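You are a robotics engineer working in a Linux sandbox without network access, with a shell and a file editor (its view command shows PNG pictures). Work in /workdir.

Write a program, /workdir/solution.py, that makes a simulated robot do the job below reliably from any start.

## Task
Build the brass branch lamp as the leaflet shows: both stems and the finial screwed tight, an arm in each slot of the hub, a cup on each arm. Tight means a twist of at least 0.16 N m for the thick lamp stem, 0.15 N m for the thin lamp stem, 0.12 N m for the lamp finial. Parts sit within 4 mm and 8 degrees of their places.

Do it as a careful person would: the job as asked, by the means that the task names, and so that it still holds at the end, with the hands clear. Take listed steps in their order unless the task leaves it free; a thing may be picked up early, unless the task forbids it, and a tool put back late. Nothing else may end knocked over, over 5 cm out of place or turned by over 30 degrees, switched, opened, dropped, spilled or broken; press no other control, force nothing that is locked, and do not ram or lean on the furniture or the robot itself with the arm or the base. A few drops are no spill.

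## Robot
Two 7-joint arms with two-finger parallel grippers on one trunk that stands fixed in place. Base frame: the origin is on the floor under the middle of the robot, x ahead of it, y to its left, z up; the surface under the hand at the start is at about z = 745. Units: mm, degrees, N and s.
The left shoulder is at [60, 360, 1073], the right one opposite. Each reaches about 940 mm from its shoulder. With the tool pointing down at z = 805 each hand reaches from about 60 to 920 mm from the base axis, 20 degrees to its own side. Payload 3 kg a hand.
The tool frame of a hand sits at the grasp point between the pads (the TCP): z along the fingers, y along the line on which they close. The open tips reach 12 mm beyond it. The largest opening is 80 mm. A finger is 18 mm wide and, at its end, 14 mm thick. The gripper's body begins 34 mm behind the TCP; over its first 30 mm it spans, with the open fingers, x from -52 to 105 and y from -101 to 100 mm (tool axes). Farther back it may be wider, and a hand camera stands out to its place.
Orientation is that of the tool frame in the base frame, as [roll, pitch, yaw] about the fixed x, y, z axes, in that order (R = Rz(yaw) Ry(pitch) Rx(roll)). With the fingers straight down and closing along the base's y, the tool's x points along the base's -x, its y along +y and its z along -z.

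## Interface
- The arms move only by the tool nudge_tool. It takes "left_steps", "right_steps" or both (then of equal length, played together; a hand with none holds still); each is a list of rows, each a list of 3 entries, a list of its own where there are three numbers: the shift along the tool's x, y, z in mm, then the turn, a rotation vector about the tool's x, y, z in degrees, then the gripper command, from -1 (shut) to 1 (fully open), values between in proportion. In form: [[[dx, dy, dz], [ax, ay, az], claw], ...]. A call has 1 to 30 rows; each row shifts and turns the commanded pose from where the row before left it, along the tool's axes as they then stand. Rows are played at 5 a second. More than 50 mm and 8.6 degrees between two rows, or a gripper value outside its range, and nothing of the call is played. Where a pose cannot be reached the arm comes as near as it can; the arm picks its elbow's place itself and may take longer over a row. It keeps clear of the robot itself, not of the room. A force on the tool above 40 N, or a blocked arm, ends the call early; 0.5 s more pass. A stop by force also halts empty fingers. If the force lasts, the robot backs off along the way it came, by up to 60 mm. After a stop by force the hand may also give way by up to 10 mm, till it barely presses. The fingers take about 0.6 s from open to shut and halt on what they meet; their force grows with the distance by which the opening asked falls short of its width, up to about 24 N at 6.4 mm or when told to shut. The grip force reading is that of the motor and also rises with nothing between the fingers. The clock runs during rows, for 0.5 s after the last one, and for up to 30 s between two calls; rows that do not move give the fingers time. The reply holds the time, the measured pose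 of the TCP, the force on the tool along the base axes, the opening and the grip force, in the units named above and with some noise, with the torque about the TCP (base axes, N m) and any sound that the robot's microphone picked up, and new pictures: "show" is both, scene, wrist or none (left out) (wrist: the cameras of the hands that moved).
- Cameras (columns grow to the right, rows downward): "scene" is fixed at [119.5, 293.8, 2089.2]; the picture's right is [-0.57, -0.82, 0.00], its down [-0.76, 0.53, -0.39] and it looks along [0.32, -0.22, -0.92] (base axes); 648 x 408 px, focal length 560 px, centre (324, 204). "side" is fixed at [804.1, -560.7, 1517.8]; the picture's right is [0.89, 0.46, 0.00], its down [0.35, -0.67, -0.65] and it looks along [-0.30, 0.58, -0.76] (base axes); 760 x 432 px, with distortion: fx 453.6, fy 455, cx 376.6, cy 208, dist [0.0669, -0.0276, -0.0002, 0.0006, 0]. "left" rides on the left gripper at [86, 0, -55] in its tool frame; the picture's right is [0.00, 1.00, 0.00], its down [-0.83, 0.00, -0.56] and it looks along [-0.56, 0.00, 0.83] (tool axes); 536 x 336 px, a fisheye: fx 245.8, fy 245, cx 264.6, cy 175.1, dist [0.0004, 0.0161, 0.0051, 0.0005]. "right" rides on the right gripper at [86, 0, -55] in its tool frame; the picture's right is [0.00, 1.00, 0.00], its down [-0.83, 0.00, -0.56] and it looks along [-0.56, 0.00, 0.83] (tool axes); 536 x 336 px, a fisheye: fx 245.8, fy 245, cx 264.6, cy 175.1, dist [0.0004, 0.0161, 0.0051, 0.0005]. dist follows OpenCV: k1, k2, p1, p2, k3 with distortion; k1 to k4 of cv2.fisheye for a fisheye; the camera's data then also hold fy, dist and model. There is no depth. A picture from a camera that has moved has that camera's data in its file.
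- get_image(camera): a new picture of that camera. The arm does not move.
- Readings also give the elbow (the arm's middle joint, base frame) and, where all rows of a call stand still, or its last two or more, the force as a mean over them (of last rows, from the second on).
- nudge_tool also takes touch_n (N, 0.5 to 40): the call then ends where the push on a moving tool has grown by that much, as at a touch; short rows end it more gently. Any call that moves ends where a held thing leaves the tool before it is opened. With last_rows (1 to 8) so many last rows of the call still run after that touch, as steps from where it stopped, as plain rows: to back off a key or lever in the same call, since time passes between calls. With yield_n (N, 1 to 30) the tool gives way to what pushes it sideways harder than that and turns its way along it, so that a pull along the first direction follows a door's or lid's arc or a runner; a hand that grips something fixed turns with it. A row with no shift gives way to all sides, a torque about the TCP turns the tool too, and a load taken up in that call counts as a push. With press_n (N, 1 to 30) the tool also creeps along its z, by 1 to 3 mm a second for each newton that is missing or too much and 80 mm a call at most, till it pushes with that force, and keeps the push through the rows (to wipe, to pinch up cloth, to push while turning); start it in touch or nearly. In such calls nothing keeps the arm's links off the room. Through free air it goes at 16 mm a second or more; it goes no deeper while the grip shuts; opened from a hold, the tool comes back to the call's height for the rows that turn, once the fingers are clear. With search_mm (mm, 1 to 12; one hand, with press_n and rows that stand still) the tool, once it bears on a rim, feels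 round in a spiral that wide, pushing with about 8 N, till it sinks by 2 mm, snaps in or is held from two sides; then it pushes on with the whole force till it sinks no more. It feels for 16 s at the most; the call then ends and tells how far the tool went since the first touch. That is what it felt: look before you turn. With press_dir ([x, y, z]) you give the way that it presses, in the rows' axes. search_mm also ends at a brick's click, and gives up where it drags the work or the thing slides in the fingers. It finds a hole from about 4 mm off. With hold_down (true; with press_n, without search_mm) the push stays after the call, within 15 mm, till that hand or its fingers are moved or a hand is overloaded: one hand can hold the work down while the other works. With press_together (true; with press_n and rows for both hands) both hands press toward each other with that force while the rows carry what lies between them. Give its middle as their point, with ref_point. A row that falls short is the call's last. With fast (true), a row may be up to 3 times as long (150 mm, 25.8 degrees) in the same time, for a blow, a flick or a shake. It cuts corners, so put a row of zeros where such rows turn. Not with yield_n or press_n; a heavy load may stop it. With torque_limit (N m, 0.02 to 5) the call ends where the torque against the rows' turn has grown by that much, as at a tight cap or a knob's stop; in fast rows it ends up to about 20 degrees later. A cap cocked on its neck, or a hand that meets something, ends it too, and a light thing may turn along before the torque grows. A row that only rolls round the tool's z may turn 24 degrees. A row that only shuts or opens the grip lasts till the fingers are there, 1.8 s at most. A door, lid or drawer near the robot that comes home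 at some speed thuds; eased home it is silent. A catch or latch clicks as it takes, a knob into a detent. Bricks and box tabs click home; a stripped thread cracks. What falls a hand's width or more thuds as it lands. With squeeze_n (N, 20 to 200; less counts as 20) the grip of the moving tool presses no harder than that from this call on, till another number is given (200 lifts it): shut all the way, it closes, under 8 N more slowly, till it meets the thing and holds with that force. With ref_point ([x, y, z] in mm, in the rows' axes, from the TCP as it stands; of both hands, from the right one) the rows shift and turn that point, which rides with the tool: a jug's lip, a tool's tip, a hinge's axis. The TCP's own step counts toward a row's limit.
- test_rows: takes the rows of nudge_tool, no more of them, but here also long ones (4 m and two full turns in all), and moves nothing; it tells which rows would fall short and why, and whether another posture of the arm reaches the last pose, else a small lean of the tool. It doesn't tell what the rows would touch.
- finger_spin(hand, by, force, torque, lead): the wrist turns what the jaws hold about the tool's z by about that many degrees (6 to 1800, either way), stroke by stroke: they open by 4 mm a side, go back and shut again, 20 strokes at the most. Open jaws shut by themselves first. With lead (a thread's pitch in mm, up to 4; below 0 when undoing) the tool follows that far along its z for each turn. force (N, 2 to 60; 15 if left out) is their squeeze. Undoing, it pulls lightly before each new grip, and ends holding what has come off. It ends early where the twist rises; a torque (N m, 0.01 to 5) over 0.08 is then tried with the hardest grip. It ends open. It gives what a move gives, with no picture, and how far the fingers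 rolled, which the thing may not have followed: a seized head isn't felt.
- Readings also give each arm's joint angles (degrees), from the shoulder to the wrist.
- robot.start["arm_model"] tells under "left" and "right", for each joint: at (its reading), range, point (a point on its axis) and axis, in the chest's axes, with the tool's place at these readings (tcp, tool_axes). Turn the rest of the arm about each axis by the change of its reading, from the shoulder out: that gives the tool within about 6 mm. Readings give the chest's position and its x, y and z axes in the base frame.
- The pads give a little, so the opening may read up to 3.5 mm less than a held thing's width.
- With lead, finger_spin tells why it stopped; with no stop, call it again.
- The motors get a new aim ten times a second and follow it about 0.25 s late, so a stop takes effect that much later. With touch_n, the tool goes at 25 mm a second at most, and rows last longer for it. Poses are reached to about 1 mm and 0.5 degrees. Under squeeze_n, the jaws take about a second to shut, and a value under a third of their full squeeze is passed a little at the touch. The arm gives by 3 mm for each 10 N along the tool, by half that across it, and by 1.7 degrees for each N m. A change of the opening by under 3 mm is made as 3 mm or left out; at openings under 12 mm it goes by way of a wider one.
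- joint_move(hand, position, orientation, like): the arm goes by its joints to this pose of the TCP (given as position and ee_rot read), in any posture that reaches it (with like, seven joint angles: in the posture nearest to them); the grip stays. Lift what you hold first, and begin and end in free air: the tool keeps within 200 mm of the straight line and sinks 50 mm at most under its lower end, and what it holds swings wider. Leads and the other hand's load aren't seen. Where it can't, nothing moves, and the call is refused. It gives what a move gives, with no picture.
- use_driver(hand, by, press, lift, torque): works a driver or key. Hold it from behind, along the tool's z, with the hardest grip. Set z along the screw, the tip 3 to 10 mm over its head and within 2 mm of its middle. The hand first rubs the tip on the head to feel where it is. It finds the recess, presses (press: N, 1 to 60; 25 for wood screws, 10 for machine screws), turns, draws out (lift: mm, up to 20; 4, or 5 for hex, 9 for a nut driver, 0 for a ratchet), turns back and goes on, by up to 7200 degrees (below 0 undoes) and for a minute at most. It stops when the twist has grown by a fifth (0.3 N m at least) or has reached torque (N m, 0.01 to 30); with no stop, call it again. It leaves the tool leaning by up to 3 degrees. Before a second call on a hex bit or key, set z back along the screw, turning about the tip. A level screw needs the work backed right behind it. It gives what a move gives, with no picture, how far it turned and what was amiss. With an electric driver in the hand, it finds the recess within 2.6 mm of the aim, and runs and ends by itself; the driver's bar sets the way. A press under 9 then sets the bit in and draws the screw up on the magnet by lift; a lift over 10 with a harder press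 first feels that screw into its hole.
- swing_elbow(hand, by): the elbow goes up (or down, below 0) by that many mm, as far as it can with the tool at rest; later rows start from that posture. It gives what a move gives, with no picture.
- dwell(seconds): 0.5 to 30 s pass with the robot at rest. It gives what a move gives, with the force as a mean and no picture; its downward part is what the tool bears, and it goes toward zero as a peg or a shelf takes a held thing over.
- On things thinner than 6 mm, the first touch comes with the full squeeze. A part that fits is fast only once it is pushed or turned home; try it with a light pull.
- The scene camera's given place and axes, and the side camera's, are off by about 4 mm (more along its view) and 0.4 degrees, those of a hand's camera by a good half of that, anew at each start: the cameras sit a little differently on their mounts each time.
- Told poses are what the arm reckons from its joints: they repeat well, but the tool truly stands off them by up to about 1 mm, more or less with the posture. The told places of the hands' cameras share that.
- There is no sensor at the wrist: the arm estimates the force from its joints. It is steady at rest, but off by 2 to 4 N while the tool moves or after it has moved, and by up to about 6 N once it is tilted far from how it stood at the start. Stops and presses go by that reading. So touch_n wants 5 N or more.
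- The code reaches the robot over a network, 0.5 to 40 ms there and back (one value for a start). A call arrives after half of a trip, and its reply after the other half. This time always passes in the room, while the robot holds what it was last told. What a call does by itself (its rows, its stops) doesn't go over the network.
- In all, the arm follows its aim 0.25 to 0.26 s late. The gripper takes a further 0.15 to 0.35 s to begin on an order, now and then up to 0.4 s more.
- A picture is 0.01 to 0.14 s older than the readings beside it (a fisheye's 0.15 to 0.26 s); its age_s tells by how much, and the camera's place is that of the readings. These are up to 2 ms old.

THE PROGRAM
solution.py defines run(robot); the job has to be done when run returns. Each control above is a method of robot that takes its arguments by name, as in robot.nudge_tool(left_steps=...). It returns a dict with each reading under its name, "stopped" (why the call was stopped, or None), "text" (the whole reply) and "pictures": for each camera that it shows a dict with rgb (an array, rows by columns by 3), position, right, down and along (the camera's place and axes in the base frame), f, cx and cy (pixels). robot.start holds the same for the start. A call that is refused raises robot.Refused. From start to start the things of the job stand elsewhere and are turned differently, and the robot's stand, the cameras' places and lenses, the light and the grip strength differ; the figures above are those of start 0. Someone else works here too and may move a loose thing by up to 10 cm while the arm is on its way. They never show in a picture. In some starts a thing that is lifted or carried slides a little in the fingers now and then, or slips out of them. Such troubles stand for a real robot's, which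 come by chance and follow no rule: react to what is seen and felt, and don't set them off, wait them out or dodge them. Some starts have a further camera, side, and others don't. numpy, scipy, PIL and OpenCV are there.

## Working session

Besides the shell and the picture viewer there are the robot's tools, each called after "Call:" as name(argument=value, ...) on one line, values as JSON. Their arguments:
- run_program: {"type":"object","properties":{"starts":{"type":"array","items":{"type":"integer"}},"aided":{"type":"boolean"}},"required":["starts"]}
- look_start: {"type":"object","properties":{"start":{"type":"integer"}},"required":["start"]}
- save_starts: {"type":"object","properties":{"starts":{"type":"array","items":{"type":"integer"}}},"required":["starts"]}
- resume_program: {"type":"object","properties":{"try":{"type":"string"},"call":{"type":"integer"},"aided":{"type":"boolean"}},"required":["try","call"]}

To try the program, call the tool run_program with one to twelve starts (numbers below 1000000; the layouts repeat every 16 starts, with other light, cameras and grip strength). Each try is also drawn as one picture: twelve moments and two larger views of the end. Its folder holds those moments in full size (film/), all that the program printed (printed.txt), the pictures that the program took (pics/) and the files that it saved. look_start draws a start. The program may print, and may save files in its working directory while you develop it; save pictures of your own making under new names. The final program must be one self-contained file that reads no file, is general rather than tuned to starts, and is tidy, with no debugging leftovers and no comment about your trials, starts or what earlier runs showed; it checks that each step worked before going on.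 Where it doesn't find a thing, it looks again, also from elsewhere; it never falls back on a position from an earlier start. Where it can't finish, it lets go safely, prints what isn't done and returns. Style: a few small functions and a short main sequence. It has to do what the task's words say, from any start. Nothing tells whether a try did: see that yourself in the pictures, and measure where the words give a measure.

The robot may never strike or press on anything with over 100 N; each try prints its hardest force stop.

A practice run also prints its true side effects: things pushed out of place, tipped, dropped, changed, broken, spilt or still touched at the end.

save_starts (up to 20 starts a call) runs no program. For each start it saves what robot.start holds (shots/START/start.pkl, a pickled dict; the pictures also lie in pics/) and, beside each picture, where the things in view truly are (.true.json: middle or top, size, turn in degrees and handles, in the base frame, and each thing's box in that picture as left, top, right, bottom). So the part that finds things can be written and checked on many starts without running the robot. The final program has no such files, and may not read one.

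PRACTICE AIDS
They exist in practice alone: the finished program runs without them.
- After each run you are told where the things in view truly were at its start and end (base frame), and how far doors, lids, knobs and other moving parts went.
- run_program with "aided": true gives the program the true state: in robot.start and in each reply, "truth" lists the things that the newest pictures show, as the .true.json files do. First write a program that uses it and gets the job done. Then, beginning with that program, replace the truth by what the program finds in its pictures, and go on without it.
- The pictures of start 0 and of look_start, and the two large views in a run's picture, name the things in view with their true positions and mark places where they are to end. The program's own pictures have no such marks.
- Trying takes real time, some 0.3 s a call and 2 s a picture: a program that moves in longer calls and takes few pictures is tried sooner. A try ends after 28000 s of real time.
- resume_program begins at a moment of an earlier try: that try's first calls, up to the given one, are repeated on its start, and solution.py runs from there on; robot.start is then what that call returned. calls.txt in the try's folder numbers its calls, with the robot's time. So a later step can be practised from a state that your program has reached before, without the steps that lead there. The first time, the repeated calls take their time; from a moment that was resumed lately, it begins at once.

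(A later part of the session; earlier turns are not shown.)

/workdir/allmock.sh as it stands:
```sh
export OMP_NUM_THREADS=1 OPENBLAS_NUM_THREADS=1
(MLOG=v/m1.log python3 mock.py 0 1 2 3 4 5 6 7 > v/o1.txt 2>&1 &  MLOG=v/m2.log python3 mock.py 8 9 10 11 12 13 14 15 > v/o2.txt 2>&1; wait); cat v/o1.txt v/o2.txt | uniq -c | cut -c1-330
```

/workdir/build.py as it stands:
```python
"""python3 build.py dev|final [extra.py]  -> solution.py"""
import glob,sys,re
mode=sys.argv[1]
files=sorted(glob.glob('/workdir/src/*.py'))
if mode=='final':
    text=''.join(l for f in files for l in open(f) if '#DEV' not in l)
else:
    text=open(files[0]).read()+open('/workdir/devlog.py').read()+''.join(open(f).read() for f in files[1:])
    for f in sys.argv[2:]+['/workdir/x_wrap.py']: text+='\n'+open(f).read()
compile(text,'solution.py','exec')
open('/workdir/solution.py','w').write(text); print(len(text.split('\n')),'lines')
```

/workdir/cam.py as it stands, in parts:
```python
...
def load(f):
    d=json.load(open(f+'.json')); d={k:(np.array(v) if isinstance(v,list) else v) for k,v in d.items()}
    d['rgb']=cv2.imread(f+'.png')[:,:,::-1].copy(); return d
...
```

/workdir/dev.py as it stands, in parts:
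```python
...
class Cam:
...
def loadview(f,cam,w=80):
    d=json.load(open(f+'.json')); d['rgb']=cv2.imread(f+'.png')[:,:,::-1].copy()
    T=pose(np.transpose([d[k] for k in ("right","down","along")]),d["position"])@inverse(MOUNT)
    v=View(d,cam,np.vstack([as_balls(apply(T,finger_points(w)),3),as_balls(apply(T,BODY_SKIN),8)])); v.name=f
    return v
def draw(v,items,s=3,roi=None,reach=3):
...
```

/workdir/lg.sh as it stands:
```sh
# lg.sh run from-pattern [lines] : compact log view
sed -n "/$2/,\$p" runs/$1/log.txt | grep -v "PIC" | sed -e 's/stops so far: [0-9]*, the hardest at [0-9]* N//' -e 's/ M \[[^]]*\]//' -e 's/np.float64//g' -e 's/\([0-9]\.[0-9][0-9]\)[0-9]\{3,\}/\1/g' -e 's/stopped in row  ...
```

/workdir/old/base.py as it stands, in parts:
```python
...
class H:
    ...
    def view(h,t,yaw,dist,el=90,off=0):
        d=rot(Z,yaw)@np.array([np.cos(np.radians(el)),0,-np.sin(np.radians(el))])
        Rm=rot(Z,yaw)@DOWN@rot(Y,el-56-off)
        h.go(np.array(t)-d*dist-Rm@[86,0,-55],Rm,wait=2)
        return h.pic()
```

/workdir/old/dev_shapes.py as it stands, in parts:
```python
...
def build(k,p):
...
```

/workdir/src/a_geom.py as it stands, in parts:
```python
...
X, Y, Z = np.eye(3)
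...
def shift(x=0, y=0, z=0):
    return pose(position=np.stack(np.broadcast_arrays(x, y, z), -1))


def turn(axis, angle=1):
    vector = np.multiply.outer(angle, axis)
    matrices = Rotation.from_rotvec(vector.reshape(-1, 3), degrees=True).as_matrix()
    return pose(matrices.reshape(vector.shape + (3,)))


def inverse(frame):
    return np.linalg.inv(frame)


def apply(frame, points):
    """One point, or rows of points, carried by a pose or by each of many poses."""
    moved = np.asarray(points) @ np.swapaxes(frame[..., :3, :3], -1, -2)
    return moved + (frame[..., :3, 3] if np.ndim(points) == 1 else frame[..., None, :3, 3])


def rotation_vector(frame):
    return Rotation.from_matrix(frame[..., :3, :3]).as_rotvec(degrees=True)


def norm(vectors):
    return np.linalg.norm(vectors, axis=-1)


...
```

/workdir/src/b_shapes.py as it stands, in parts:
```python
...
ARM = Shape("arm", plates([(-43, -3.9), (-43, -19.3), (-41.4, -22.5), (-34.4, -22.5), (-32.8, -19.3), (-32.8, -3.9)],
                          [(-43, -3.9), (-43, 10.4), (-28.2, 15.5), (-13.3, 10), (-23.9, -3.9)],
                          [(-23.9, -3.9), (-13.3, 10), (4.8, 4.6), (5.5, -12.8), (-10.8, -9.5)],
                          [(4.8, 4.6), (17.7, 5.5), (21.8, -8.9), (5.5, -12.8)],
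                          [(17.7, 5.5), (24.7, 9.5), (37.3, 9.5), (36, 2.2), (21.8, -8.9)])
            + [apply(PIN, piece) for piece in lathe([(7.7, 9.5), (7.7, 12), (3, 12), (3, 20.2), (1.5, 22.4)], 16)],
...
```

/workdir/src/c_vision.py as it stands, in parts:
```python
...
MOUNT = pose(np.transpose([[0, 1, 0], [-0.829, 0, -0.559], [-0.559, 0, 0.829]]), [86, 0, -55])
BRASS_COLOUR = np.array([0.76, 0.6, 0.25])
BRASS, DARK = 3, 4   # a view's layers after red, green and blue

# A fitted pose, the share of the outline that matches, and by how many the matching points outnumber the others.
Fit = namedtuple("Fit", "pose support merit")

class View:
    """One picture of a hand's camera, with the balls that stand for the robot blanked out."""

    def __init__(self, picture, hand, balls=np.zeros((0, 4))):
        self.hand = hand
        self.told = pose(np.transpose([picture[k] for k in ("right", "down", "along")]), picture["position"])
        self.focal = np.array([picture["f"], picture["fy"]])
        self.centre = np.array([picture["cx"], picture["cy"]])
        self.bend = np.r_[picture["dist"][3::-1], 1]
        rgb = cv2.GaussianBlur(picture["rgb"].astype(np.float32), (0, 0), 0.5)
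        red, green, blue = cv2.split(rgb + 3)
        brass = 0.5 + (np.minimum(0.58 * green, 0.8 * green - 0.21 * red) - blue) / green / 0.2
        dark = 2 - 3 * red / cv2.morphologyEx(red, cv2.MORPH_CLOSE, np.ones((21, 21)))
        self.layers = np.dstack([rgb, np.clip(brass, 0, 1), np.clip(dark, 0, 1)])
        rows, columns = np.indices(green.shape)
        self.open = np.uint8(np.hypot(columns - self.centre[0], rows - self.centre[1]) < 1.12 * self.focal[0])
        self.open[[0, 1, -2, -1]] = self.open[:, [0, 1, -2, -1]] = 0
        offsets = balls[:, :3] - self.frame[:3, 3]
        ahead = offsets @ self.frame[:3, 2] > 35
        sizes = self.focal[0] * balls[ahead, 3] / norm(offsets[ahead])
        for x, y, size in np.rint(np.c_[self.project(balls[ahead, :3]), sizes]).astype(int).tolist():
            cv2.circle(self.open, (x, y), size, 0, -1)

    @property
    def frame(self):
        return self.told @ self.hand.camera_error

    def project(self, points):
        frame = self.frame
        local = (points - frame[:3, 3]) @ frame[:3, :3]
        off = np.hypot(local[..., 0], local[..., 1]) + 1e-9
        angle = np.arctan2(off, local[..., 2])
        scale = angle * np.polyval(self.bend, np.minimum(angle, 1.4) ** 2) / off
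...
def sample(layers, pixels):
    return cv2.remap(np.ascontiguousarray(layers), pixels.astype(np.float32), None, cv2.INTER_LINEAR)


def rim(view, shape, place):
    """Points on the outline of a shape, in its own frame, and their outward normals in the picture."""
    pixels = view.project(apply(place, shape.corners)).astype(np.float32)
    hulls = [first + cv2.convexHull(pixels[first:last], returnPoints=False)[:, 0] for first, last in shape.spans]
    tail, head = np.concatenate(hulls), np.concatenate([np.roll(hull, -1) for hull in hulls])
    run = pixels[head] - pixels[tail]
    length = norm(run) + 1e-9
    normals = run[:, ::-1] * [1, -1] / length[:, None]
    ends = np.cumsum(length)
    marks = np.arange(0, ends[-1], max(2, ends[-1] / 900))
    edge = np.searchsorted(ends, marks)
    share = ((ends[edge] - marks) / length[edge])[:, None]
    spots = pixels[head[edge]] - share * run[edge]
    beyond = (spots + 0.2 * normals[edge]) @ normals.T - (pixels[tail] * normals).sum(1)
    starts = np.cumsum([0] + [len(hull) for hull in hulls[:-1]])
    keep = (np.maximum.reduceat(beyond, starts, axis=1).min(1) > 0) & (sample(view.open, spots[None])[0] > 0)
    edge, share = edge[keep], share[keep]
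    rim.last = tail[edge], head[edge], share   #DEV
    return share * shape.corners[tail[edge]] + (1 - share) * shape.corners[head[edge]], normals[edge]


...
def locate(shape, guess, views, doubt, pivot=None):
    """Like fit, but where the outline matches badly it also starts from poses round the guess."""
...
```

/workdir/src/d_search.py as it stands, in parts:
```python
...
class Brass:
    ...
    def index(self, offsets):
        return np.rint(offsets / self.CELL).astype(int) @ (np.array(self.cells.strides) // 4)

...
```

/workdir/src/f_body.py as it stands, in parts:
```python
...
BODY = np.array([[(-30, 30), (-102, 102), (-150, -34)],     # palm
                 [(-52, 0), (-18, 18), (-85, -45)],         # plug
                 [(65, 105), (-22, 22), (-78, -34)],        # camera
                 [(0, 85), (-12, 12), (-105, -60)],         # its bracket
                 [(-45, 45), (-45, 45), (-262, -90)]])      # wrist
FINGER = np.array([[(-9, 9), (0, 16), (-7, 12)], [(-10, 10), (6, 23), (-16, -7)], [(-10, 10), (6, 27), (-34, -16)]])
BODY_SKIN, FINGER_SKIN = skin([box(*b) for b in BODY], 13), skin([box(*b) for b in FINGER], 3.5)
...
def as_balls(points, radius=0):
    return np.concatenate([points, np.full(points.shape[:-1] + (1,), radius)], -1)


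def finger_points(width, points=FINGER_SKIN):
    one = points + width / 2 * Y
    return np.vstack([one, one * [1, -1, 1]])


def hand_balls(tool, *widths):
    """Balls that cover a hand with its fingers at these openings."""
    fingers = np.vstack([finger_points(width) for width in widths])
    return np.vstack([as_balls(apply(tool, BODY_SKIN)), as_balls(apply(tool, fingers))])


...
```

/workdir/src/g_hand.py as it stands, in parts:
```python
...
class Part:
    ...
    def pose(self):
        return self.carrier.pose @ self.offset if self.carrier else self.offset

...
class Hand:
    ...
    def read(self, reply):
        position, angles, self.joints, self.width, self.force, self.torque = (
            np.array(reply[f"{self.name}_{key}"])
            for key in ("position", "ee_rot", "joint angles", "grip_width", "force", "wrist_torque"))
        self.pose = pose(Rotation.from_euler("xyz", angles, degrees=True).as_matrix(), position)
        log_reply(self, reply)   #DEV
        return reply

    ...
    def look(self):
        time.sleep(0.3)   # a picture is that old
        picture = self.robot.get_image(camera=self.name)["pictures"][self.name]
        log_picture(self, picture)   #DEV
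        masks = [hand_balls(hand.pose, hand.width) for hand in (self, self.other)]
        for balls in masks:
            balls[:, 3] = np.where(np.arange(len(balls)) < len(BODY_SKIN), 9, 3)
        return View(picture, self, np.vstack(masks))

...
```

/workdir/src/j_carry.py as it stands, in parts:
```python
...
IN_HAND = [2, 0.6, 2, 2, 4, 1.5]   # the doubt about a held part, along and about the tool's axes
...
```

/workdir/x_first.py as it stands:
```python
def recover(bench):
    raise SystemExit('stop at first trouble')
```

View /workdir/v/a.png

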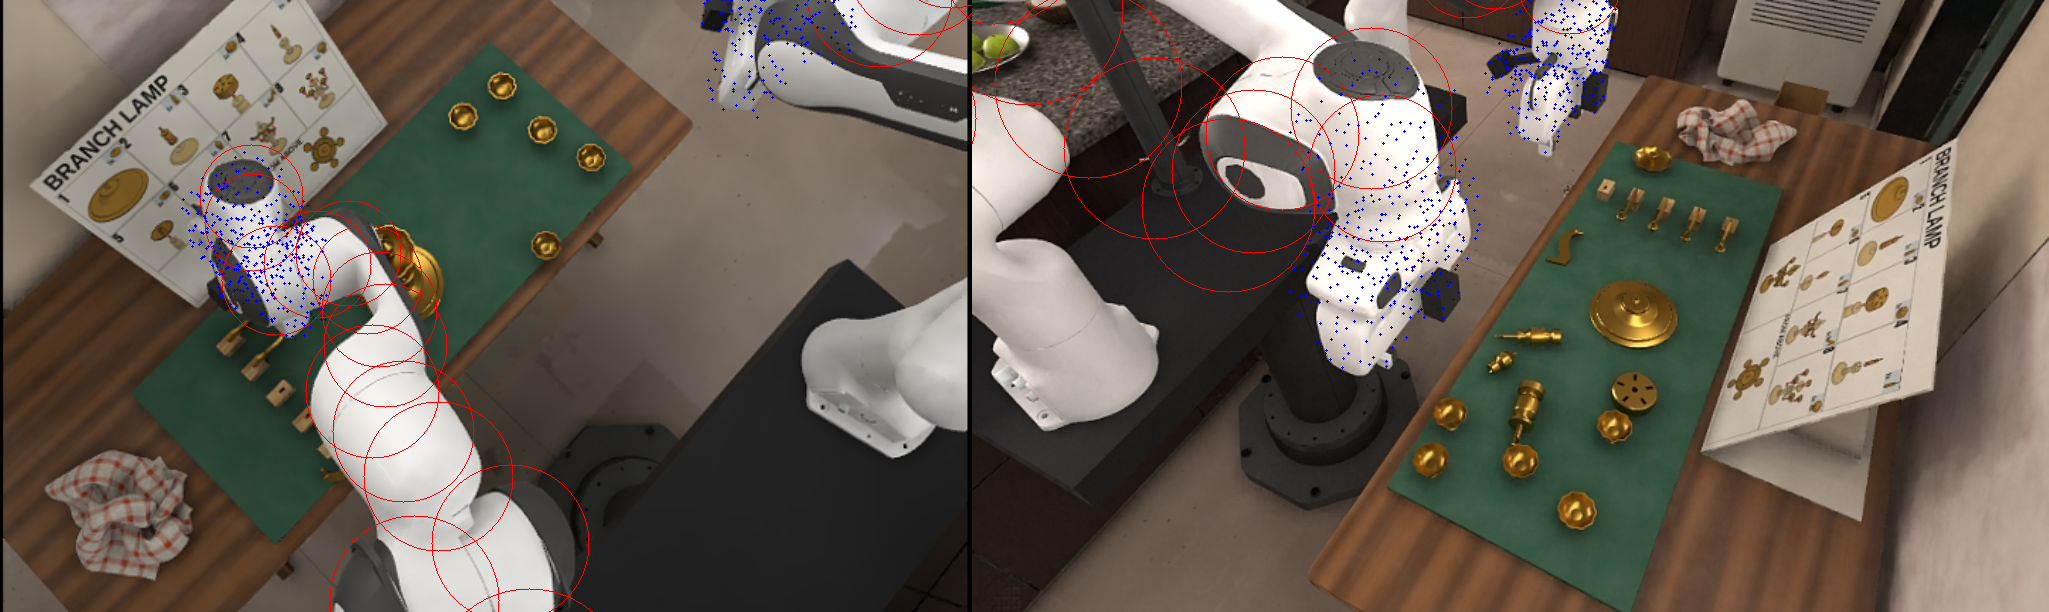

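```bash
cd /workdir && python3 mkresume.py 023_start11:172 018_start3:157 018_start13:150 && python3 build.py dev x_resume.py x_first.py; (bash allmock.sh > v/allmock.txt 2>&1 &) ; tail -3 runs/023_start11/calls.txt
```

```text
1504 lines
178 493.8 s get_image
179 496.3 s joint_move
180 500.6 s joint_move
```

Call:
resume_program(try="023_start11", call=172, aided=true)

```text
start 11: the program ran to its end; ended at 645 s after 115 calls; force stops 0; side effects: none; picture: runs/024_start11/film.png
truly, at the start (base frame, mm): slotted lamp hub middle [718.0, -152.0, 764.0], turned -67.0 degrees; lamp arm middle [513.0, 274.0, 756.0], turned 84.0 degrees; lamp arm middle [540.0, 214.0, 767.0], turned -133.0 degrees; lamp arm middle [518.0, 143.0, 756.0], turned -4.0 degrees; lamp arm middle [716.0, 227.0, 776.0], turned -90.0 degrees; lamp arm middle [771.0, 227.0, 776.0], turned -90.0 degrees; wick cup middle [523.0, -169.0, 766.0], turned 80.0 degrees; wick cup middle [654.0, -304.0, 766.0], turned -161.0 degrees; wick cup middle [762.0, -234.0, 766.0], turned -127.0 degrees; wick cup middle [567.0, -323.0, 766.0], turned 65.0 degrees; wick cup middle [752.0, -315.0, 766.0], turned 125.0 degrees; top dish middle [596.0, 366.0, 765.0], turned -111.0 degrees; thick lamp stem middle [571.0, -101.0, 798.0], turned -90.0 degrees; thin lamp stem middle [631.0, -161.0, 800.0], turned -90.0 degrees; lamp finial middle [612.0, -92.0, 765.0], turned 39.0 degrees; lamp foot middle [691.0, 29.0, 773.0], turned -90.0 degrees
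truly, at the end (base frame, mm): slotted lamp hub middle [647.0, 26.0, 856.0], turned -168.0 degrees; lamp arm middle [513.0, 274.0, 756.0], turned 84.0 degrees; lamp arm middle [689.0, -12.0, 875.0], turned -42.0 degrees; lamp arm middle [696.0, 54.0, 870.0], turned 30.0 degrees; lamp arm middle [716.0, 227.0, 776.0], turned -90.0 degrees; lamp arm middle [771.0, 227.0, 776.0], turned -90.0 degrees; wick cup middle [523.0, -169.0, 766.0], turned 80.0 degrees; wick cup middle [654.0, -304.0, 766.0], turned -161.0 degrees; wick cup middle [762.0, -234.0, 766.0], turned -127.0 degrees; wick cup middle [567.0, -323.0, 766.0], turned 65.0 degrees; wick cup middle [752.0, -315.0, 766.0], turned 125.0 degrees; top dish middle [647.0, 26.0, 941.0], turned -177.0 degrees; thick lamp stem middle [647.0, 26.0, 830.0], turned -25.0 degrees; thin lamp stem middle [647.0, 26.0, 914.0], turned -28.0 degrees; lamp finial middle [647.0, 26.0, 977.0], turned -118.0 degrees; lamp foot middle [647.0, 26.0, 773.0], turned -141.0 degrees
arm: the arm does not sit right
ENDED SystemExit('stop at first trouble')
```

```bash
cd /workdir; r=$(ls runs | tail -1); echo $r; W=200 bash lg.sh $r "fetch arm" 110
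```

```text
024_start11
fetch arm [697.6 54.9 870.9] yaw 29.9 tilt 0.0 direct [array([2.3 1.9 2.8 inf inf]) array([inf inf inf inf inf])]
pick arm right hold 14 cost 30.1 [519.5 142.7 754.9] yaw -5.1 tilt 90.0
 travel right vias 1 checked 42 cost 155 ends [28.2 35.5]
 #180 r t495.9 [478.5 37.9 1013.7] [-175.3 -0.1 -95.1] F [-0.1 0.8 0.1] w 79.8 0.1 
 #181 r t497.6 [478.1 167.5 823.2] [-175.5 -0.2 -95.1] F [-0.8 2.1 0.1] w 79.8 0.0 
 see support 0.84 moved ((2.08) (3.61))
 arm [518.6 144.6 755.3] yaw -1.5 tilt 89.9 | middle-truth [1. 1.7 -0.8] true yaw -4.0 tilt 91
 #183 r t499.6 [479.1 172.2 789.5] [-174.8 -11.9 -92.6] F [-0.4 0.8 1.9] w 24.0 0.0 
 #184 r t501.9 [481. 166.8 763.6] [-174.8 -11.9 -92.6] F [-0.1 2. 1.3] w 24.0 0.0 
 short 0.7 low True
 #185 r t503.0 [481. 166.7 763.6] [-174.8 -11.9 -92.6] F [-0.3 1.7 1.5] w 8.8 37.0 
 width 8.8 nominal 10.2
 #186 r t504.1 [480.9 166.4 808.5] [-174.9 -11.9 -92.6] F [-0.2 2.4 -0.4] w 8.8 37.3 
 hold arm support 0.95 242 change [-1.6 -0. 1.7] [1.4 0.7 0.9]
 arm [519.3 145. 799.6] yaw -2.1 tilt 89.3 | middle-truth [-0.4 1.1 -0.6] true yaw -2.0 tilt 90
handover right to hold 1 cost 9.8 [558. 190. 990.] yaw 90.0 tilt 0.0
 travel right vias 0 checked 1 cost 137 ends [18.8 73. ]
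 #188 r t506.6 [517. 92.1 839.7] [-159.5 -49.8 -66.7] F [-1.7 1.3 -0.5] w 8.8 37.1 
 #189 r t509.7 [544.6 152.5 969.6] [3.1 -79.0 175.5] F [-3.9 -1.6 -1.1] w 8.8 36.8 
 #190 r t511.1 [544.4 152.5 970.1] [4.0 -78.7 174.4] F [-3.6 -0.7 -0.8] w 8.8 37.0 
 travel left vias 0 checked 1 cost 84 ends [94.8 20.9]
 #191 l t513.9 [557.9 226. 1045.8] [179.9 24.3 89.6] F [2.9 -1. 1.3] w 38.2 0.0 
 hold arm support 0.69 130 change [-0.4 -0.6 0.8] [-0.3 0.5 0.6]
 arm [558.8 190.7 990. ] yaw 89.7 tilt 0.7 | middle-truth [0.8 0.1 -0. ] true yaw 89.0 tilt 1
 #194 l t516.2 [558.3 220.4 1032.1] [179.2 23.7 89.9] F [4.2 -2.3 1.3] w 18.1 0.1 
 #195 l t518.7 [558.9 201.9 990.8] [179.3 23.7 89.9] F [3.7 0.8 1.6] w 18.1 0.0 
 #196 l t519.6 [559. 201.8 990.8] [179.3 23.7 89.9] F [3.5 1.3 1.9] w 4.0 37.3 stopped in row 1 (right hand): the held thing left the tool; the comma 
 #197 l t520.3 [559. 201.8 990.8] [179.3 23.7 89.9] F [3.6 1.2 2. ] w 4.0 36.9 
 width 4.0 nominal 4.2
 #198 r t521.5 [544.6 152.3 970.2] [3.8 -78.7 174.6] F [-2.9 -1.1 -0.7] w 23.0 0.1 
 #199 r t522.6 [485.5 153.7 958.6] [3.9 -78.8 174.6] F [-3.1 0.1 -0.1] w 23.0 0.1 
 hold arm support 0.87 98 change [-0.2 0.7 0.5] [-2.5 -0.7 -0.9]
 arm [560.2 190.4 989.8] yaw 92.0 tilt 2.6 | middle-truth [1.2 -0.3 -0.2] true yaw 90.0 tilt 1
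seat arm left [697.6 54.9 870.9] yaw 29.9 tilt 0.0
 travel right vias 1 checked 15 cost 232 ends [18. 99.]
 #202 r t524.5 [427.1 154.8 947.3] [3.7 -78.7 174.7] F [-3.3 -0.4 -0.2] w 23.0 0.1 
 #203 r t527.8 [487.1 -420.7 1070.4] [179.9 -0.1 -158.3] F [-0.5 1.8 0. ] w 23.0 0.2 
 travel left vias 0 checked 1 cost 150 ends [98.7 28.1]
 #204 l t530.2 [695.2 121.4 938.1] [-177.9 23.4 29.0] F [3.4 -1.9 0.8] w 4.0 36.9 
 lamp left support 0.76 147 moved [-0.6 -1. -0. ] to [646.8 25. ]
 hold arm support 0.00 0 change [0. 0. 0.] [-0. 0. -0.]
 arm [685.6 115. 937. ] yaw 30.0 tilt 0.0 | middle-truth [1.2 -1.8 -1.1] true yaw 28.0 tilt 2
 #206 r t532.0 [487.2 -420.6 1070.3] [179.9 -0.1 -158.3] F [-0.5 1.6 0.5] w 80.0 0.0 
 peek right rating 0.7 cost 7.3 eye [727.9 -200. 960.9] tilt 12
 travel right vias 0 checked 1 cost 137 ends [99. 56.3]
 #207 r t536.7 [703. -108.7 925.2] [-179.9 12.1 -75.1] F [-1.2 2. -1.2] w 80.0 0.1 
 lamp right support 0.86 180 moved [0.5 2.2 -1. ] to [647.3 27.2]
 hold arm support 0.00 0 change [0. 0. 0.] [-0. 0. -0.]
 arm [685.6 115. 937. ] yaw 30.0 tilt 0.0 | middle-truth [1.2 -1.8 -1.1] true yaw 28.0 tilt 2
 #209 l t538.9 [706.6 60.5 896.7] [-177.9 23.3 29.0] F [3.3 1.2 2.5] w 4.0 36.6 
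 lamp right support 0.90 195 moved [0.7 2.2 -0.9] to [647.5 27.2]
 hold arm support 0.71 31 change [-1.4 -0.1 -0.8] [0.7 -1.3 0.5]
 arm [696. 53.8 897.1] yaw 29.4 tilt 1.3 | middle-truth [-0.4 -1. 1.1] true yaw 28.0 tilt 2
 #211 l t540.0 [707.2 60.7 891.9] [-178.4 22.1 29.1] F [2.4 1.7 1.8] w 4.0 37.0 
 #212 l t541.4 [708. 61.3 890.3] [-178.4 22.4 29.1] F [2.6 -0.1 2. ] w 4.0 36.9 TOUCH4
 #213 l t542.7 [707.5 61.3 890.1] [-178.3 22.4 29.6] F [3.2 -0.4 1.7] w 4.0 36.9 TOUCH4
 #214 l t545.2 [707. 61.2 890.5] [-178.6 21.7 29.4] F [2.4 -1.1 3.8] w 4.0 37.0 
 #215 l t546.3 [707. 61.1 889.8] [-178.5 22.1 29.3] F [1.7 -0.6 1.3] w 4.0 36.9 TOUCH3
 lowered to 19.1 of 12.6
 lamp right support 0.90 198 moved [0.6 2.1 -0.7] to [647.4 27.1]
 hold arm support 0.74 35 change [1. 0. 1.9] [0.4 -2.3 0. ]
 arm [696.6 54.5 888.3] yaw 29.8 tilt 2.3 | middle-truth [0.2 -1.3 -0.7] true yaw 29.0 tilt 1
 tip off [-0.9 0.9 18.9] entry 18.6
 #217 l t547.5 [706.8 60.2 896.1] [-178.9 19.4 29.3] F [2. -0.7 0.9] w 4.0 37.0 
 lamp right support 0.86 175 moved [0.7 2. -0.8] to [647.5 27. ]
 hold arm support 0.73 32 change [-0.6 -0.1 -1.1] [0.3 -0. 0.3]
 arm [696.3 53.6 895.3] yaw 29.6 tilt 0.4 | middle-truth [-0.1 -1.2 0.2] true yaw 29.0 tilt 3
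 #219 l t548.6 [706.8 60. 892.4] [-178.9 19.4 29.8] F [1.9 -0.1 1.3] w 4.0 37.1 
 #220 l t549.8 [707.1 59.8 890.9] [-178.9 19.9 29.6] F [2.7 -0.2 1.3] w 4.0 36.8 TOUCH4
 #221 l t552.4 [707.3 60.4 890.2] [-179.6 19.2 29.8] F [7.5 -2. 1. ] w 4.0 37.1 
 #222 l t553.5 [707.8 60. 885.2] [-179.3 19.5 29.6] F [3.5 -1.2 2.1] w 4.0 36.9 
 lowered to 13.3 of 12.6
 lamp right support 0.90 196 moved [0.7 1.9 -0.8] to [647.5 26.9]
 hold arm support 0.71 33 change [-0.3 -0. -0.6] [0.1 1.5 0.1]
 arm [697.3 53.3 884.8] yaw 29.9 tilt 1.8 | middle-truth [-0.2 -0.5 0.7] true yaw 30.0 tilt 2
 tip off [0.6 -0.7 12.7] entry 18.6
 #224 l t555.9 [708.1 60.7 872. ] [-179.6 20.9 29.9] F [1.9 -3.1 2.3] w 4.0 37.7 
 #225 l t558.4 [708.1 60.8 871. ] [-179.6 20.8 30.0] F [5.4 -2.5 0. ] w 4.0 37.2 
 #226 l t559.1 [708.2 60.7 871. ] [-179.5 20.8 29.9] F [3.1 -0.8 0.2] w 4.0 37.1 
 lowered to -0.3 of -0.5
 #227 l t560.2 [708.2 60.7 871. ] [-179.5 20.8 29.4] F [2.3 -0.5 0.6] w 18.0 0.1 
 #228 l t561.4 [727. 71. 927.4] [-179.5 20.8 29.4] F [2.2 -1.5 3.1] w 18.0 0.0 
 lamp right support 0.90 195 moved [0.7 2. -0.7] to [647.6 27. ]
 seated? arm support 0.80 77 [0.9 0.5 -1.3] [-0.4 0.3 -0.5]
 arm [697.6 54.8 869.6] yaw 29.4 tilt 0.5 | middle-truth [0.2 -0. -0.5] true yaw 30.0 tilt 1
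CHECKPOINT call 230 lamp 7
fetch arm [689.8 -13.9 870.9] yaw -42.1 tilt 0.0 direct [array([inf inf inf inf inf]) array([2.3 1.6 1.1 1.3 3.3])]
pick arm right hold 6 cost 36.3 [539.8 213.4 766.9] yaw -132.5 tilt 14.0
 travel left vias 0 checked 1 cost 195 ends [23.4 99. ]
 #231 l t566.0 [487.4 420. 1070.2] [-179.9 0.0 53.9] F [4.6 0.7 -1.1] w 18.0 0.1 
 travel right vias 2 checked 98 cost 232 ends [58. 34.5]
 #232 r t568.2 [702.9 -108.3 1034.2] [-179.9 12.1 -75.1] F [-1.7 -0.1 0.2] w 80.0 0.1 
 #233 r t571.2 [527.5 194.9 1015.6] [-180.0 14.0 -132.6] F [-0.4 -0.1 -0.4] w 80.0 0.1 
 #234 r t572.4 [527.7 194.6 825.4] [-180.0 14.0 -132.6] F [-1.8 0.4 0.3] w 80.0 0.1 
 see support 0.82 moved ((0.43) (0.29))
 arm [539.5 213.7 766.9] yaw -132.4 tilt 14.0 | middle-truth [0.6 -0.1 0.3] true yaw -133.0 tilt 14
 #236 r t574.4 [533.8 200.1 791.1] [-180.0 13.9 -132.6] F [-2.1 1.2 -0.3] w 17.8 0.1 
 #237 r t576.7 [538. 205.1 767. ] [-180.0 13.9 -132.6] F [-1.7 -0.9 3.2] w 17.8 0.1 
 short 1.2 low True
 #238 r t577.6 [538.1 205.2 767. ] [-180.0 13.9 -132.6] F [-1. 0.3 3.6] w 3.7 37.2 
 width 3.7 nominal 4.2
 #239 r t578.7 [537.3 205.1 810.9] [-180.0 13.8 -132.6] F [-2.7 0.3 -1.7] w 3.7 37.3 
 hold arm support 0.48 11 change [-0.6 -0.2 0.1] [-0. -0.1 -0.1]
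 arm [542.7 210.7 810.9] yaw -132.5 tilt 14.0 | middle-truth [0.8 0.9 0.2] true yaw -133.0 tilt 14
handover right to hold 10 cost 15.9 [558. 190. 990.] yaw -90.0 tilt 0.0
 travel right vias 0 checked 1 cost 76 ends [28.3 37.9]
 #241 r t581.3 [558. 183. 992.2] [179.9 -0.2 -90.1] F [-0.1 1.7 -0.2] w 3.7 37.2 
 travel left vias 0 checked 1 cost 124 ends [72.1 36.7]
 #242 l t583.0 [478.2 324.9 982.6] [-175.5 51.6 71.8] F [2.9 2. 1.3] w 18.0 0.0 
 #243 l t586.3 [557.8 286.8 982.8] [0.3 79.7 -89.7] F [3.8 2.8 0.3] w 18.0 0.1 
```

```bash
cd /workdir && W=200 bash lg.sh 024_start11 "#243 l" 80 | grep -v "^ File\|^ *\^\|~~"; cat v/allmock.txt | grep -v "sim.*{}"
```

```text
 #243 l t586.3 [557.8 286.8 982.8] [0.3 79.7 -89.7] F [3.8 2.8 0.3] w 18.0 0.1 
 hold arm support 0.52 13 change [-0.3 0.1 0.7] [0.1 -1.3 0.1]
 arm [558.1 190.9 989.7] yaw -90.1 tilt 1.3 | middle-truth [0.1 1.5 0.7] true yaw -90.0 tilt 0
 #246 l t588.0 [558.4 272. 987.1] [0.6 81.0 -89.9] F [5.7 3.9 -0.5] w 18.0 0.1 
 #247 l t590.5 [557.6 227.1 993.4] [0.5 80.9 -90.0] F [5.6 2.8 1.2] w 18.0 0.2 
 #248 l t591.6 [557.9 227.2 993.3] [0.2 80.9 -90.2] F [6.3 3. 1.1] w 4.0 36.9 
 width 4.0 nominal 4.2
 #249 r t592.8 [557.9 182.9 991.4] [179.9 -0.1 -90.2] F [-0.9 2.3 0.5] w 17.7 0.1 
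 #250 r t593.9 [558.1 182.5 1051.1] [179.9 -0.1 -90.3] F [-0.4 1.1 0.1] w 17.7 0.1 
 hold arm support 0.72 47 change [0.6 -0. 1.6] [0.2 -1.5 -0. ]
 arm [557.5 189.1 990.4] yaw -90.6 tilt 0.2 | middle-truth [-0.5 -0.2 1.3] true yaw -90.0 tilt 0
handover left to hold 2 cost 5.8 [558. 190. 990.] yaw -90.0 tilt 0.0
 travel right vias 0 checked 1 cost 175 ends [28.4 99. ]
 #253 r t597.9 [486.8 -419.9 1070. ] [-180.0 -0.2 -146.3] F [-0.3 2.1 0.1] w 17.7 0.1 
 travel left vias 0 checked 1 cost 39 ends [99. 99.]
 #254 l t598.9 [557.9 228.2 993.4] [0.4 81.0 -89.5] F [3.9 1.9 -0.4] w 4.0 37.6 
 travel right vias 0 checked 1 cost 130 ends [99. 19.1]
 #255 r t601.1 [558. 152.6 1044.5] [-180.0 27.6 -90.2] F [-0.8 -0.4 -0.4] w 17.7 0.1 
 hold arm support 0.00 0 change [0. -0. -0.] [0. -0. 0.]
 arm [557.8 190.1 990.4] yaw -90.1 tilt 0.1 | middle-truth [-0.2 -0.2 1.4] true yaw -90.0 tilt 0
 #258 r t602.8 [557.3 159. 1031.5] [-179.5 28.1 -90.0] F [-2. 0.5 -0.6] w 17.7 0.2 
 #259 r t605.2 [557.4 180.4 991.1] [-179.6 28.0 -90.0] F [-2. 0.5 0. ] w 17.7 0.0 
 #260 r t606.3 [557.5 180.3 991.2] [-179.7 28.0 -90.0] F [-1.6 0.6 0. ] w 4.0 36.7 
 width 4.0 nominal 4.2
 #261 l t607.2 [557.8 228.3 993.3] [0.9 81.0 -89.2] F [3.2 2.4 0.2] w 18.0 0.1 
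 #262 l t608.3 [557.7 288. 984.5] [0.9 81.0 -89.2] F [3.7 3.2 0. ] w 18.0 0.0 
 hold arm support 0.00 0 change [0. -0. 0.] [0. -0. -0.]
 arm [557.5 190.1 990.4] yaw -90.1 tilt 0.3 | middle-truth [-0.5 -0.2 1.4] true yaw -90.0 tilt 0
seat arm right [689.8 -13.9 870.9] yaw -42.1 tilt 0.0
 travel left vias 0 checked 1 cost 123 ends [39.5 98.9]
 #265 l t611.7 [487. 419.3 1070.8] [-179.8 0.0 37.6] F [3.8 0.1 0.9] w 18.0 0.0 
 travel right vias 2 checked 59 cost 178 ends [39.5 32.9]
 #266 r t613.1 [556.9 152.2 1044. ] [-179.6 28.0 -90.0] F [-0.3 0.6 -1.1] w 4.0 37.1 
 #267 r t615.2 [672.7 -79.7 1044.8] [179.8 28.1 -42.0] F [-0.6 2.5 0. ] w 4.0 36.6 
 #268 r t616.2 [673.1 -78.8 935.2] [180.0 28.0 -41.9] F [-0.2 2. -0.7] w 4.0 37.2 
 lamp right support 0.80 205 moved [0.3 1.8 -0. ] to [647.1 26.8]
 hold arm support 0.00 0 change [-0. 0. 0.] [-0. 0. 0.]
 arm [665.8 -72.2 934.4] yaw -41.9 tilt 0.1 | middle-truth [0.6 -0.1 2.4] true yaw -42.0 tilt 0
 #270 l t618.0 [487.5 419.9 1070.5] [-179.8 0.0 37.7] F [3.6 0.1 0.5] w 79.9 0.1 
 peek left rating 0.8 cost 8.2 eye [452.4 -44.5 910.2] tilt 22
 travel left vias 0 checked 1 cost 272 ends [99. 31.8]
 #271 l t625.9 [549.8 -18.5 892. ] [-179.9 22.2 -165.0] F [4.5 0.8 -1. ] w 79.9 0.1 
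 lamp left support 0.74 119 moved [1.8 0.2 -0.6] to [648.9 26.9]
 hold arm support 0.00 0 change [-0. 0. 0.] [-0. 0. 0.]
 arm [665.8 -72.2 934.4] yaw -41.9 tilt 0.1 | middle-truth [0.6 -0.1 2.4] true yaw -42.0 tilt 0
 #273 r t628.2 [696.8 -18.7 894.9] [179.8 28.1 -42.0] F [0.4 0.8 -0.4] w 4.0 36.9 
 lamp left support 0.73 113 moved [1.6 -0.1 -0.4] to [648.7 26.7]
 hold arm support 0.67 29 change [-0.6 -0.1 -0.1] [0.7 0.8 0.1]
 arm [689.2 -11.7 894.4] yaw -42.4 tilt 0.9 | middle-truth [0. 0.4 1.3] true yaw -42.0 tilt 0
 #275 r t629.4 [698.1 -19.3 891.8] [179.4 29.1 -42.2] F [-0.6 1. -1.3] w 4.0 37.2 
 #276 r t630.7 [698.6 -20. 883.8] [179.4 29.0 -42.3] F [2. -0.4 0.6] w 4.0 36.9 
 #277 r t633.2 [698.2 -20.4 883.8] [179.4 28.9 -42.3] F [1.9 -0.4 -1.9] w 4.0 36.9 
 #278 r t634.0 [698.2 -20.3 883.8] [179.4 28.9 -42.3] F [1.6 -0.9 -1.5] w 4.0 36.8 
 lowered to 12.5 of 12.6
 lamp left support 0.75 126 moved [1.6 0. -0.4] to [648.7 26.8]
 hold arm support 0.61 25 change [0.5 -0.1 -0.2] [1. 1. 0.1]
 arm [691.2 -13.5 883.2] yaw -43.0 tilt 1.4 | middle-truth [1. -0.4 1.1] true yaw -42.0 tilt 1
 tip off [2.2 0.6 11.6] entry 18.6
 #280 r t636.3 [698.7 -19.6 878.6] [178.8 29.5 -42.1] F [2.5 0. 0.4] w 4.0 37.2 TOUCH7
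 #281 r t637.9 [698.7 -19.6 878.3] [178.7 29.6 -42.2] F [2.2 -0.2 -0.5] w 4.0 36.8 TOUCH4
 #282 r t640.4 [698.6 -19.5 878.2] [178.4 30.0 -41.8] F [6.8 -1.4 0.4] w 4.0 36.9 
 #283 r t641.8 [698.7 -19.3 878.1] [178.5 30.0 -41.8] F [0.4 1.2 -0.1] w 4.0 37.0 TOUCH3
 lowered to 6.8 of -0.5
 #284 r t642.9 [699.1 -19.6 878.1] [178.5 30.0 -41.7] F [0.2 1.6 -0.8] w 18.0 0.0 
 #285 r t644.2 [722.2 -38.9 929.7] [178.5 30.0 -41.8] F [-1. 3.2 -0.7] w 18.0 0.1 
 lamp left support 0.75 126 moved [1.4 0.2 -0.5] to [648.5 27. ]
 seated? arm support 0.72 59 [1.1 0.2 4.5] [0.3 1.5 1.5]
 arm [691.1 -12.7 875.4] yaw -40.6 tilt 1.5 | middle-truth [0.8 0.4 0.4] true yaw -42.0 tilt 3
TROUBLE the arm does not sit right
Traceback (most recent call last):
```

```bash
cd /workdir
python3 - <<'EOF'
p='src/c_vision.py'; s=open(p).read()
a=s.index('        self.open = np.uint8(np.hypot')
b=s.index('    @property\n    def frame')
s=s[:a]+'''        self.depth = np.float32(FAR * (np.hypot(columns - self.centre[0], rows - self.centre[1]) < 1.12 * self.focal[0]))
        self.depth[[0, 1, -2, -1]] = self.depth[:, [0, 1, -2, -1]] = 0
        balls = balls[(balls[:, :3] - self.frame[:3, 3]) @ self.frame[:3, 2] > 35]
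        distances = norm(balls[:, :3] - self.frame[:3, 3])
        discs = np.c_[distances - balls[:, 3], self.project(balls[:, :3]), self.focal[0] * balls[:, 3] / distances]
        robot = np.full_like(self.depth, FAR)
        for depth, x, y, size in sorted(np.rint(discs).astype(int).tolist(), reverse=True):
            cv2.circle(robot, (x, y), size, depth, -1)
        self.depth = np.minimum(self.depth, robot)
        self.open = self.depth == FAR

'''+s[b:]
s=s.replace('"""One picture of a hand\'s camera, with the balls that stand for the robot blanked out."""','"""One picture of a hand\'s camera; depth tells how far it sees before one of the balls that stand for the robot."""')
s=s.replace("BRASS, DARK = 3, 4   # a view's layers after red, green and blue\n","BRASS, DARK = 3, 4   # a view's layers after red, green and blue\nFAR = 2000\n")
s=s.replace('''    keep = (np.maximum.reduceat(beyond, starts, axis=1).min(1) > 0) & (sample(view.open, spots[None])[0] > 0)
    edge, share = edge[keep], share[keep]
    rim.last = tail[edge], head[edge], share   #DEV
    return share * shape.corners[tail[edge]] + (1 - share) * shape.corners[head[edge]], normals[edge]
''','''    points = share * shape.corners[tail[edge]] + (1 - share) * shape.corners[head[edge]]
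    keep = np.maximum.reduceat(beyond, starts, axis=1).min(1) > 0
    keep &= norm(apply(place, points) - view.frame[:3, 3]) < sample(view.depth, np.rint(spots)[None])[0]
    return points[keep], normals[edge[keep]]
''')
open(p,'w').write(s)
EOF
cat > t9.py <<'EOF'
from dev import *
import re
def rv(run,n,cams,w,other=None):
    f=glob.glob(f'runs/{run}/pics/{n:03d}_*.png')[0][:-4]; k=f.split('_')[-1]
    d=json.load(open(f+'.json')); d['rgb']=cv2.imread(f+'.png')[:,:,::-1].copy()
    T=pose(np.transpose([d[k] for k in ("right","down","along")]),d["position"])@inverse(MOUNT)
    ms=[hand_balls(T,w)]+([hand_balls(*other)] if other else [])
    for b in ms: b[:,3]=np.where(np.arange(len(b))<len(BODY_SKIN),9,3)
    return View(d,cams[k],np.vstack(ms)),T
def tool(p,e): return pose(Rotation.from_euler('xyz',e,degrees=True).as_matrix(),p)
def cams_of(f):
    st=pickle.load(open(f,'rb')); c={'left':Cam(),'right':Cam()}; c['left'].camera_error,c['right'].camera_error=st['cams']; return c,st
EOF
ls runs/024_start11/pics/*.png | tr '\n' ' ' | sed 's/runs.024_start11.pics.//g'; grep -n "PIC" runs/024_start11/log.txt | awk '{print $2,$3,$5}' | tr '\n' ';'
```

```text
208_left.png 212_left.png 215_right.png 218_right.png 223_right.png 229_right.png 230_left.png 237_right.png 238_left.png 242_left.png 246_right.png 248_right.png 254_right.png 256_right.png 261_right.png 267_left.png 268_right.png 274_right.png 279_right.png 283_right.png 284_left.png 290_right.png 291_left.png 296_left.png 297_right.png 303_left.png 304_right.png 309_right.png 312_left.png 314_left.png 320_left.png 327_right.png 328_left.png #176 l 1;#179 r 2;#182 r 3;#187 r 4;#192 r 5;#193 l 6;#200 r 7;#201 l 8;#205 l 9;#208 r 10;#210 r 11;#216 r 12;#218 r 13;#223 r 14;#229 l 15;#230 r 16;#235 r 17;#240 r 18;#244 r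 19;#245 l 20;#251 r 21;#252 l 22;#256 l 23;#257 r 24;#263 l 25;#264 r 26;#269 r 27;#272 l 28;#274 l 29;#279 l 30;#286 r 31;#287 l 32;
```

```bash
cd /workdir && cat > t10.py <<'EOF'
from t9 import *
cams,st=cams_of('runs/024_start11/state230.pkl'); R='024_start11'
def arm(p,yaw): return shift(*p)@turn(Z,yaw)
cases=[(242,4,None,arm([685.6,115,937],30)),(248,80,(tool([706.6,60.5,896.7],[-177.9,23.3,29]),4),arm([697,54.5,896],29)),
(309,4,None,arm([665.8,-72.2,934.4],-42)),(314,80,(tool([696.8,-18.7,894.9],[179.8,28.1,-42]),4),arm([689.8,-12,894.4],-42)),
(303,4,(tool([558,152.6,1044.5],[180,27.6,-90.2]),18),arm([557.8,190.1,990.4],-90)),(304,18,(tool([557.9,228.2,993.4],[.4,81,-89.5]),4),arm([557.8,190.1,990.4],-90))]
ims=[]
for n,w,o,G in cases:
    v,T=rv(R,n,cams,w,o); H=o[0] if o and o[1]<10 else T
    r=locate(ARM,G,[v],IN_HAND,H); d=inverse(G)@r.pose; print(n,r.support,r.merit,d[:3,3],rotation_vector(d))
    ims.append(draw(v,[(ARM,r.pose)],s=4 if w==80 else 2,roi=(G[:3,3],250)))
cv2.imwrite('v/a.png',np.vstack([np.hstack(ims[:3]),np.hstack(ims[3:])]))
EOF
python3 t10.py
```

```text
242 0.8085106382978723 70 [0.24 0.91 2.24] [ 2.53  0.74 -0.65]
248 0.6060606060606061 19 [0.04 0.12 1.06] [ 0.3   0.95 -0.44]
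309 0.8160919540229885 67 [ 0.36  0.11 -1.17] [-0.5   0.75 -0.36]
314 0.7068965517241379 36 [-0.03  0.1  -0.69] [ 0.59 -0.03 -0.36]
303 0.7941176470588235 92 [ 1.55 -0.16  3.34] [ 0.44 -1.91 -0.15]
304 0.8993288590604027 131 [-0.25 -0.08 -0.55] [ 0.31  0.7  -0.53]
```

View /workdir/v/a.png

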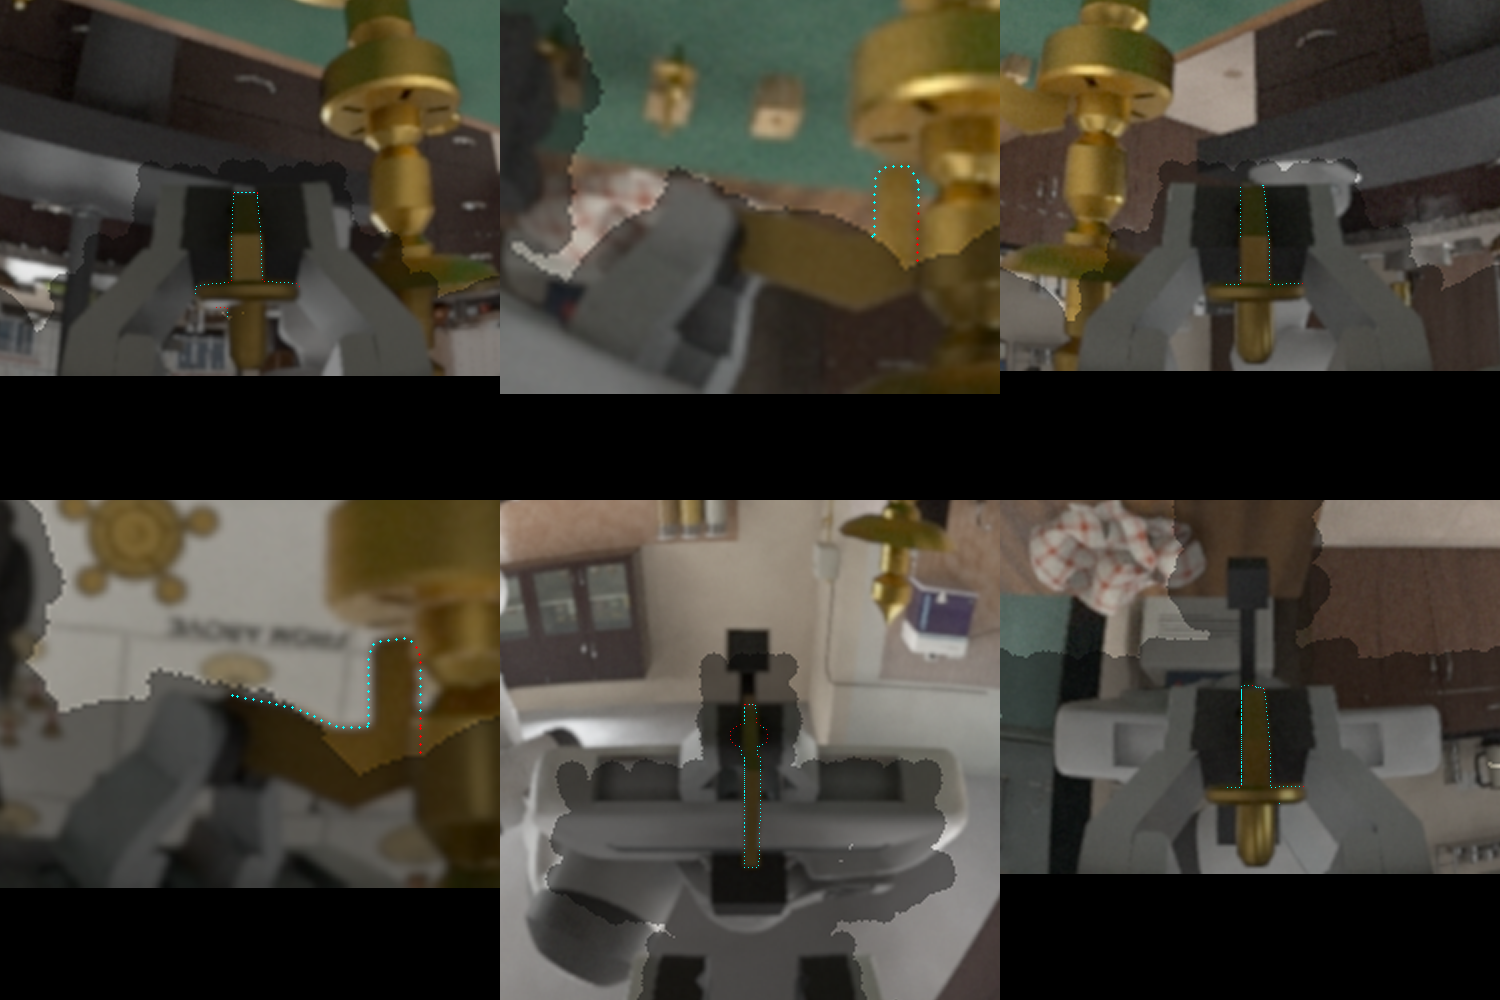

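```bash
cd /workdir && python3 - <<'EOF'
p='src/c_vision.py'; s=open(p).read()
a=s.index('        rows, columns = np.indices(green.shape)')
b=s.index('    @property\n    def frame')
s=s[:a]+'''        spots = (np.dstack(np.indices(green.shape)[::-1]) - self.centre) / self.focal
        self.depth = np.float32(FAR * (norm(spots) < 1.12))
        self.depth[[0, 1, -2, -1]] = self.depth[:, [0, 1, -2, -1]] = 0
        angles = norm(spots[::2, ::2])[..., None] + 1e-6
        bent = angles / np.polyval(self.bend, np.minimum(angles, 1.1) ** 2)
        rays = np.dstack([spots[::2, ::2] / angles * np.sin(bent), np.cos(bent)])
        for place, boxes in solids:
            self.depth = np.minimum(self.depth, cv2.resize(distance_to(boxes, inverse(place) @ self.frame, rays),
                                                           green.shape[::-1], interpolation=cv2.INTER_NEAREST))
        self.open = self.depth == FAR

'''+s[b:]
s=s.replace('''class View:
    """One picture of a hand's camera; depth tells how far it sees before one of the balls that stand for the robot."""

    def __init__(self, picture, hand, balls=np.zeros((0, 4))):''','''def distance_to(boxes, eye, rays):
    """How far the rays of an eye go till they meet one of the boxes."""
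    rays, distance = np.float32(np.moveaxis(rays @ eye[:3, :3].T, -1, 0)), FAR
    for limits in np.float32(boxes - eye[:3, 3:]):
        ends = limits.T[..., None, None] / rays
        near, far = ends.min(0).max(0), ends.max(0).min(0)
        distance = np.minimum(distance, np.where((0 < near) & (near < far), near, FAR))
    return np.float32(distance)


class View:
    """One picture of a hand's camera; solids are the poses and boxes of the hands, which hide what lies behind them."""

    def __init__(self, picture, hand, solids=()):''')
open(p,'w').write(s)
p='src/g_hand.py'; s=open(p).read()
a=s.index('        masks = [hand_balls')
b=s.index('    @property\n    def empty')
s=s[:a]+'''        return View(picture, self, [(hand.pose, hand_boxes(hand.width)) for hand in (self, self.other)])

'''+s[b:]
open(p,'w').write(s)
p='src/f_body.py'; s=open(p).read()
s=s.replace('''def hand_balls(tool''','''def hand_boxes(width):
    """The boxes that hide things from a camera, a little larger than the hand."""
    one = FINGER + width / 2 * Y[:, None]
    return np.sort(np.vstack([BODY, one, one * [[1], [-1], [1]]])) + (-1.5, 1.5)


def hand_balls(tool''')
open(p,'w').write(s)
p='t9.py'; s=open(p).read()
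a=s.index('    ms=['); b=s.index('def tool')
s=s[:a]+"    return View(d,cams[k],[(T,hand_boxes(w))]+([(other[0],hand_boxes(other[1]))] if other else [])),T\n"+s[b:]
open(p,'w').write(s)
p='dev.py'; s=open(p).read()
s=s.replace("np.vstack([as_balls(apply(T,finger_points(w)),3),as_balls(apply(T,BODY_SKIN),8)])","[(T,hand_boxes(w))]")
open(p,'w').write(s)
EOF
time python3 t10.py
```

```text
242 0.8230088495575221 85 [-3.62  1.01  0.24] [ 2.06 -1.49 -0.63]
248 0.8169014084507042 57 [0.08 0.34 0.41] [ 0.87  0.62 -0.93]
309 0.7472527472527473 57 [-2.97  0.22 -2.21] [-1.11 -0.79 -0.9 ]
314 0.7654320987654321 55 [ 1.12  0.64 -1.14] [ 1.56 -1.43 -1.75]
303 0.7941176470588235 92 [ 1.55 -0.16  3.34] [ 0.44 -1.91 -0.15]
304 0.8700564971751412 143 [-1.13 -0.14 -0.7 ] [ 0.83  0.43 -0.54]
real	0m2.475s
user	0m2.514s
sys	0m0.168s
```

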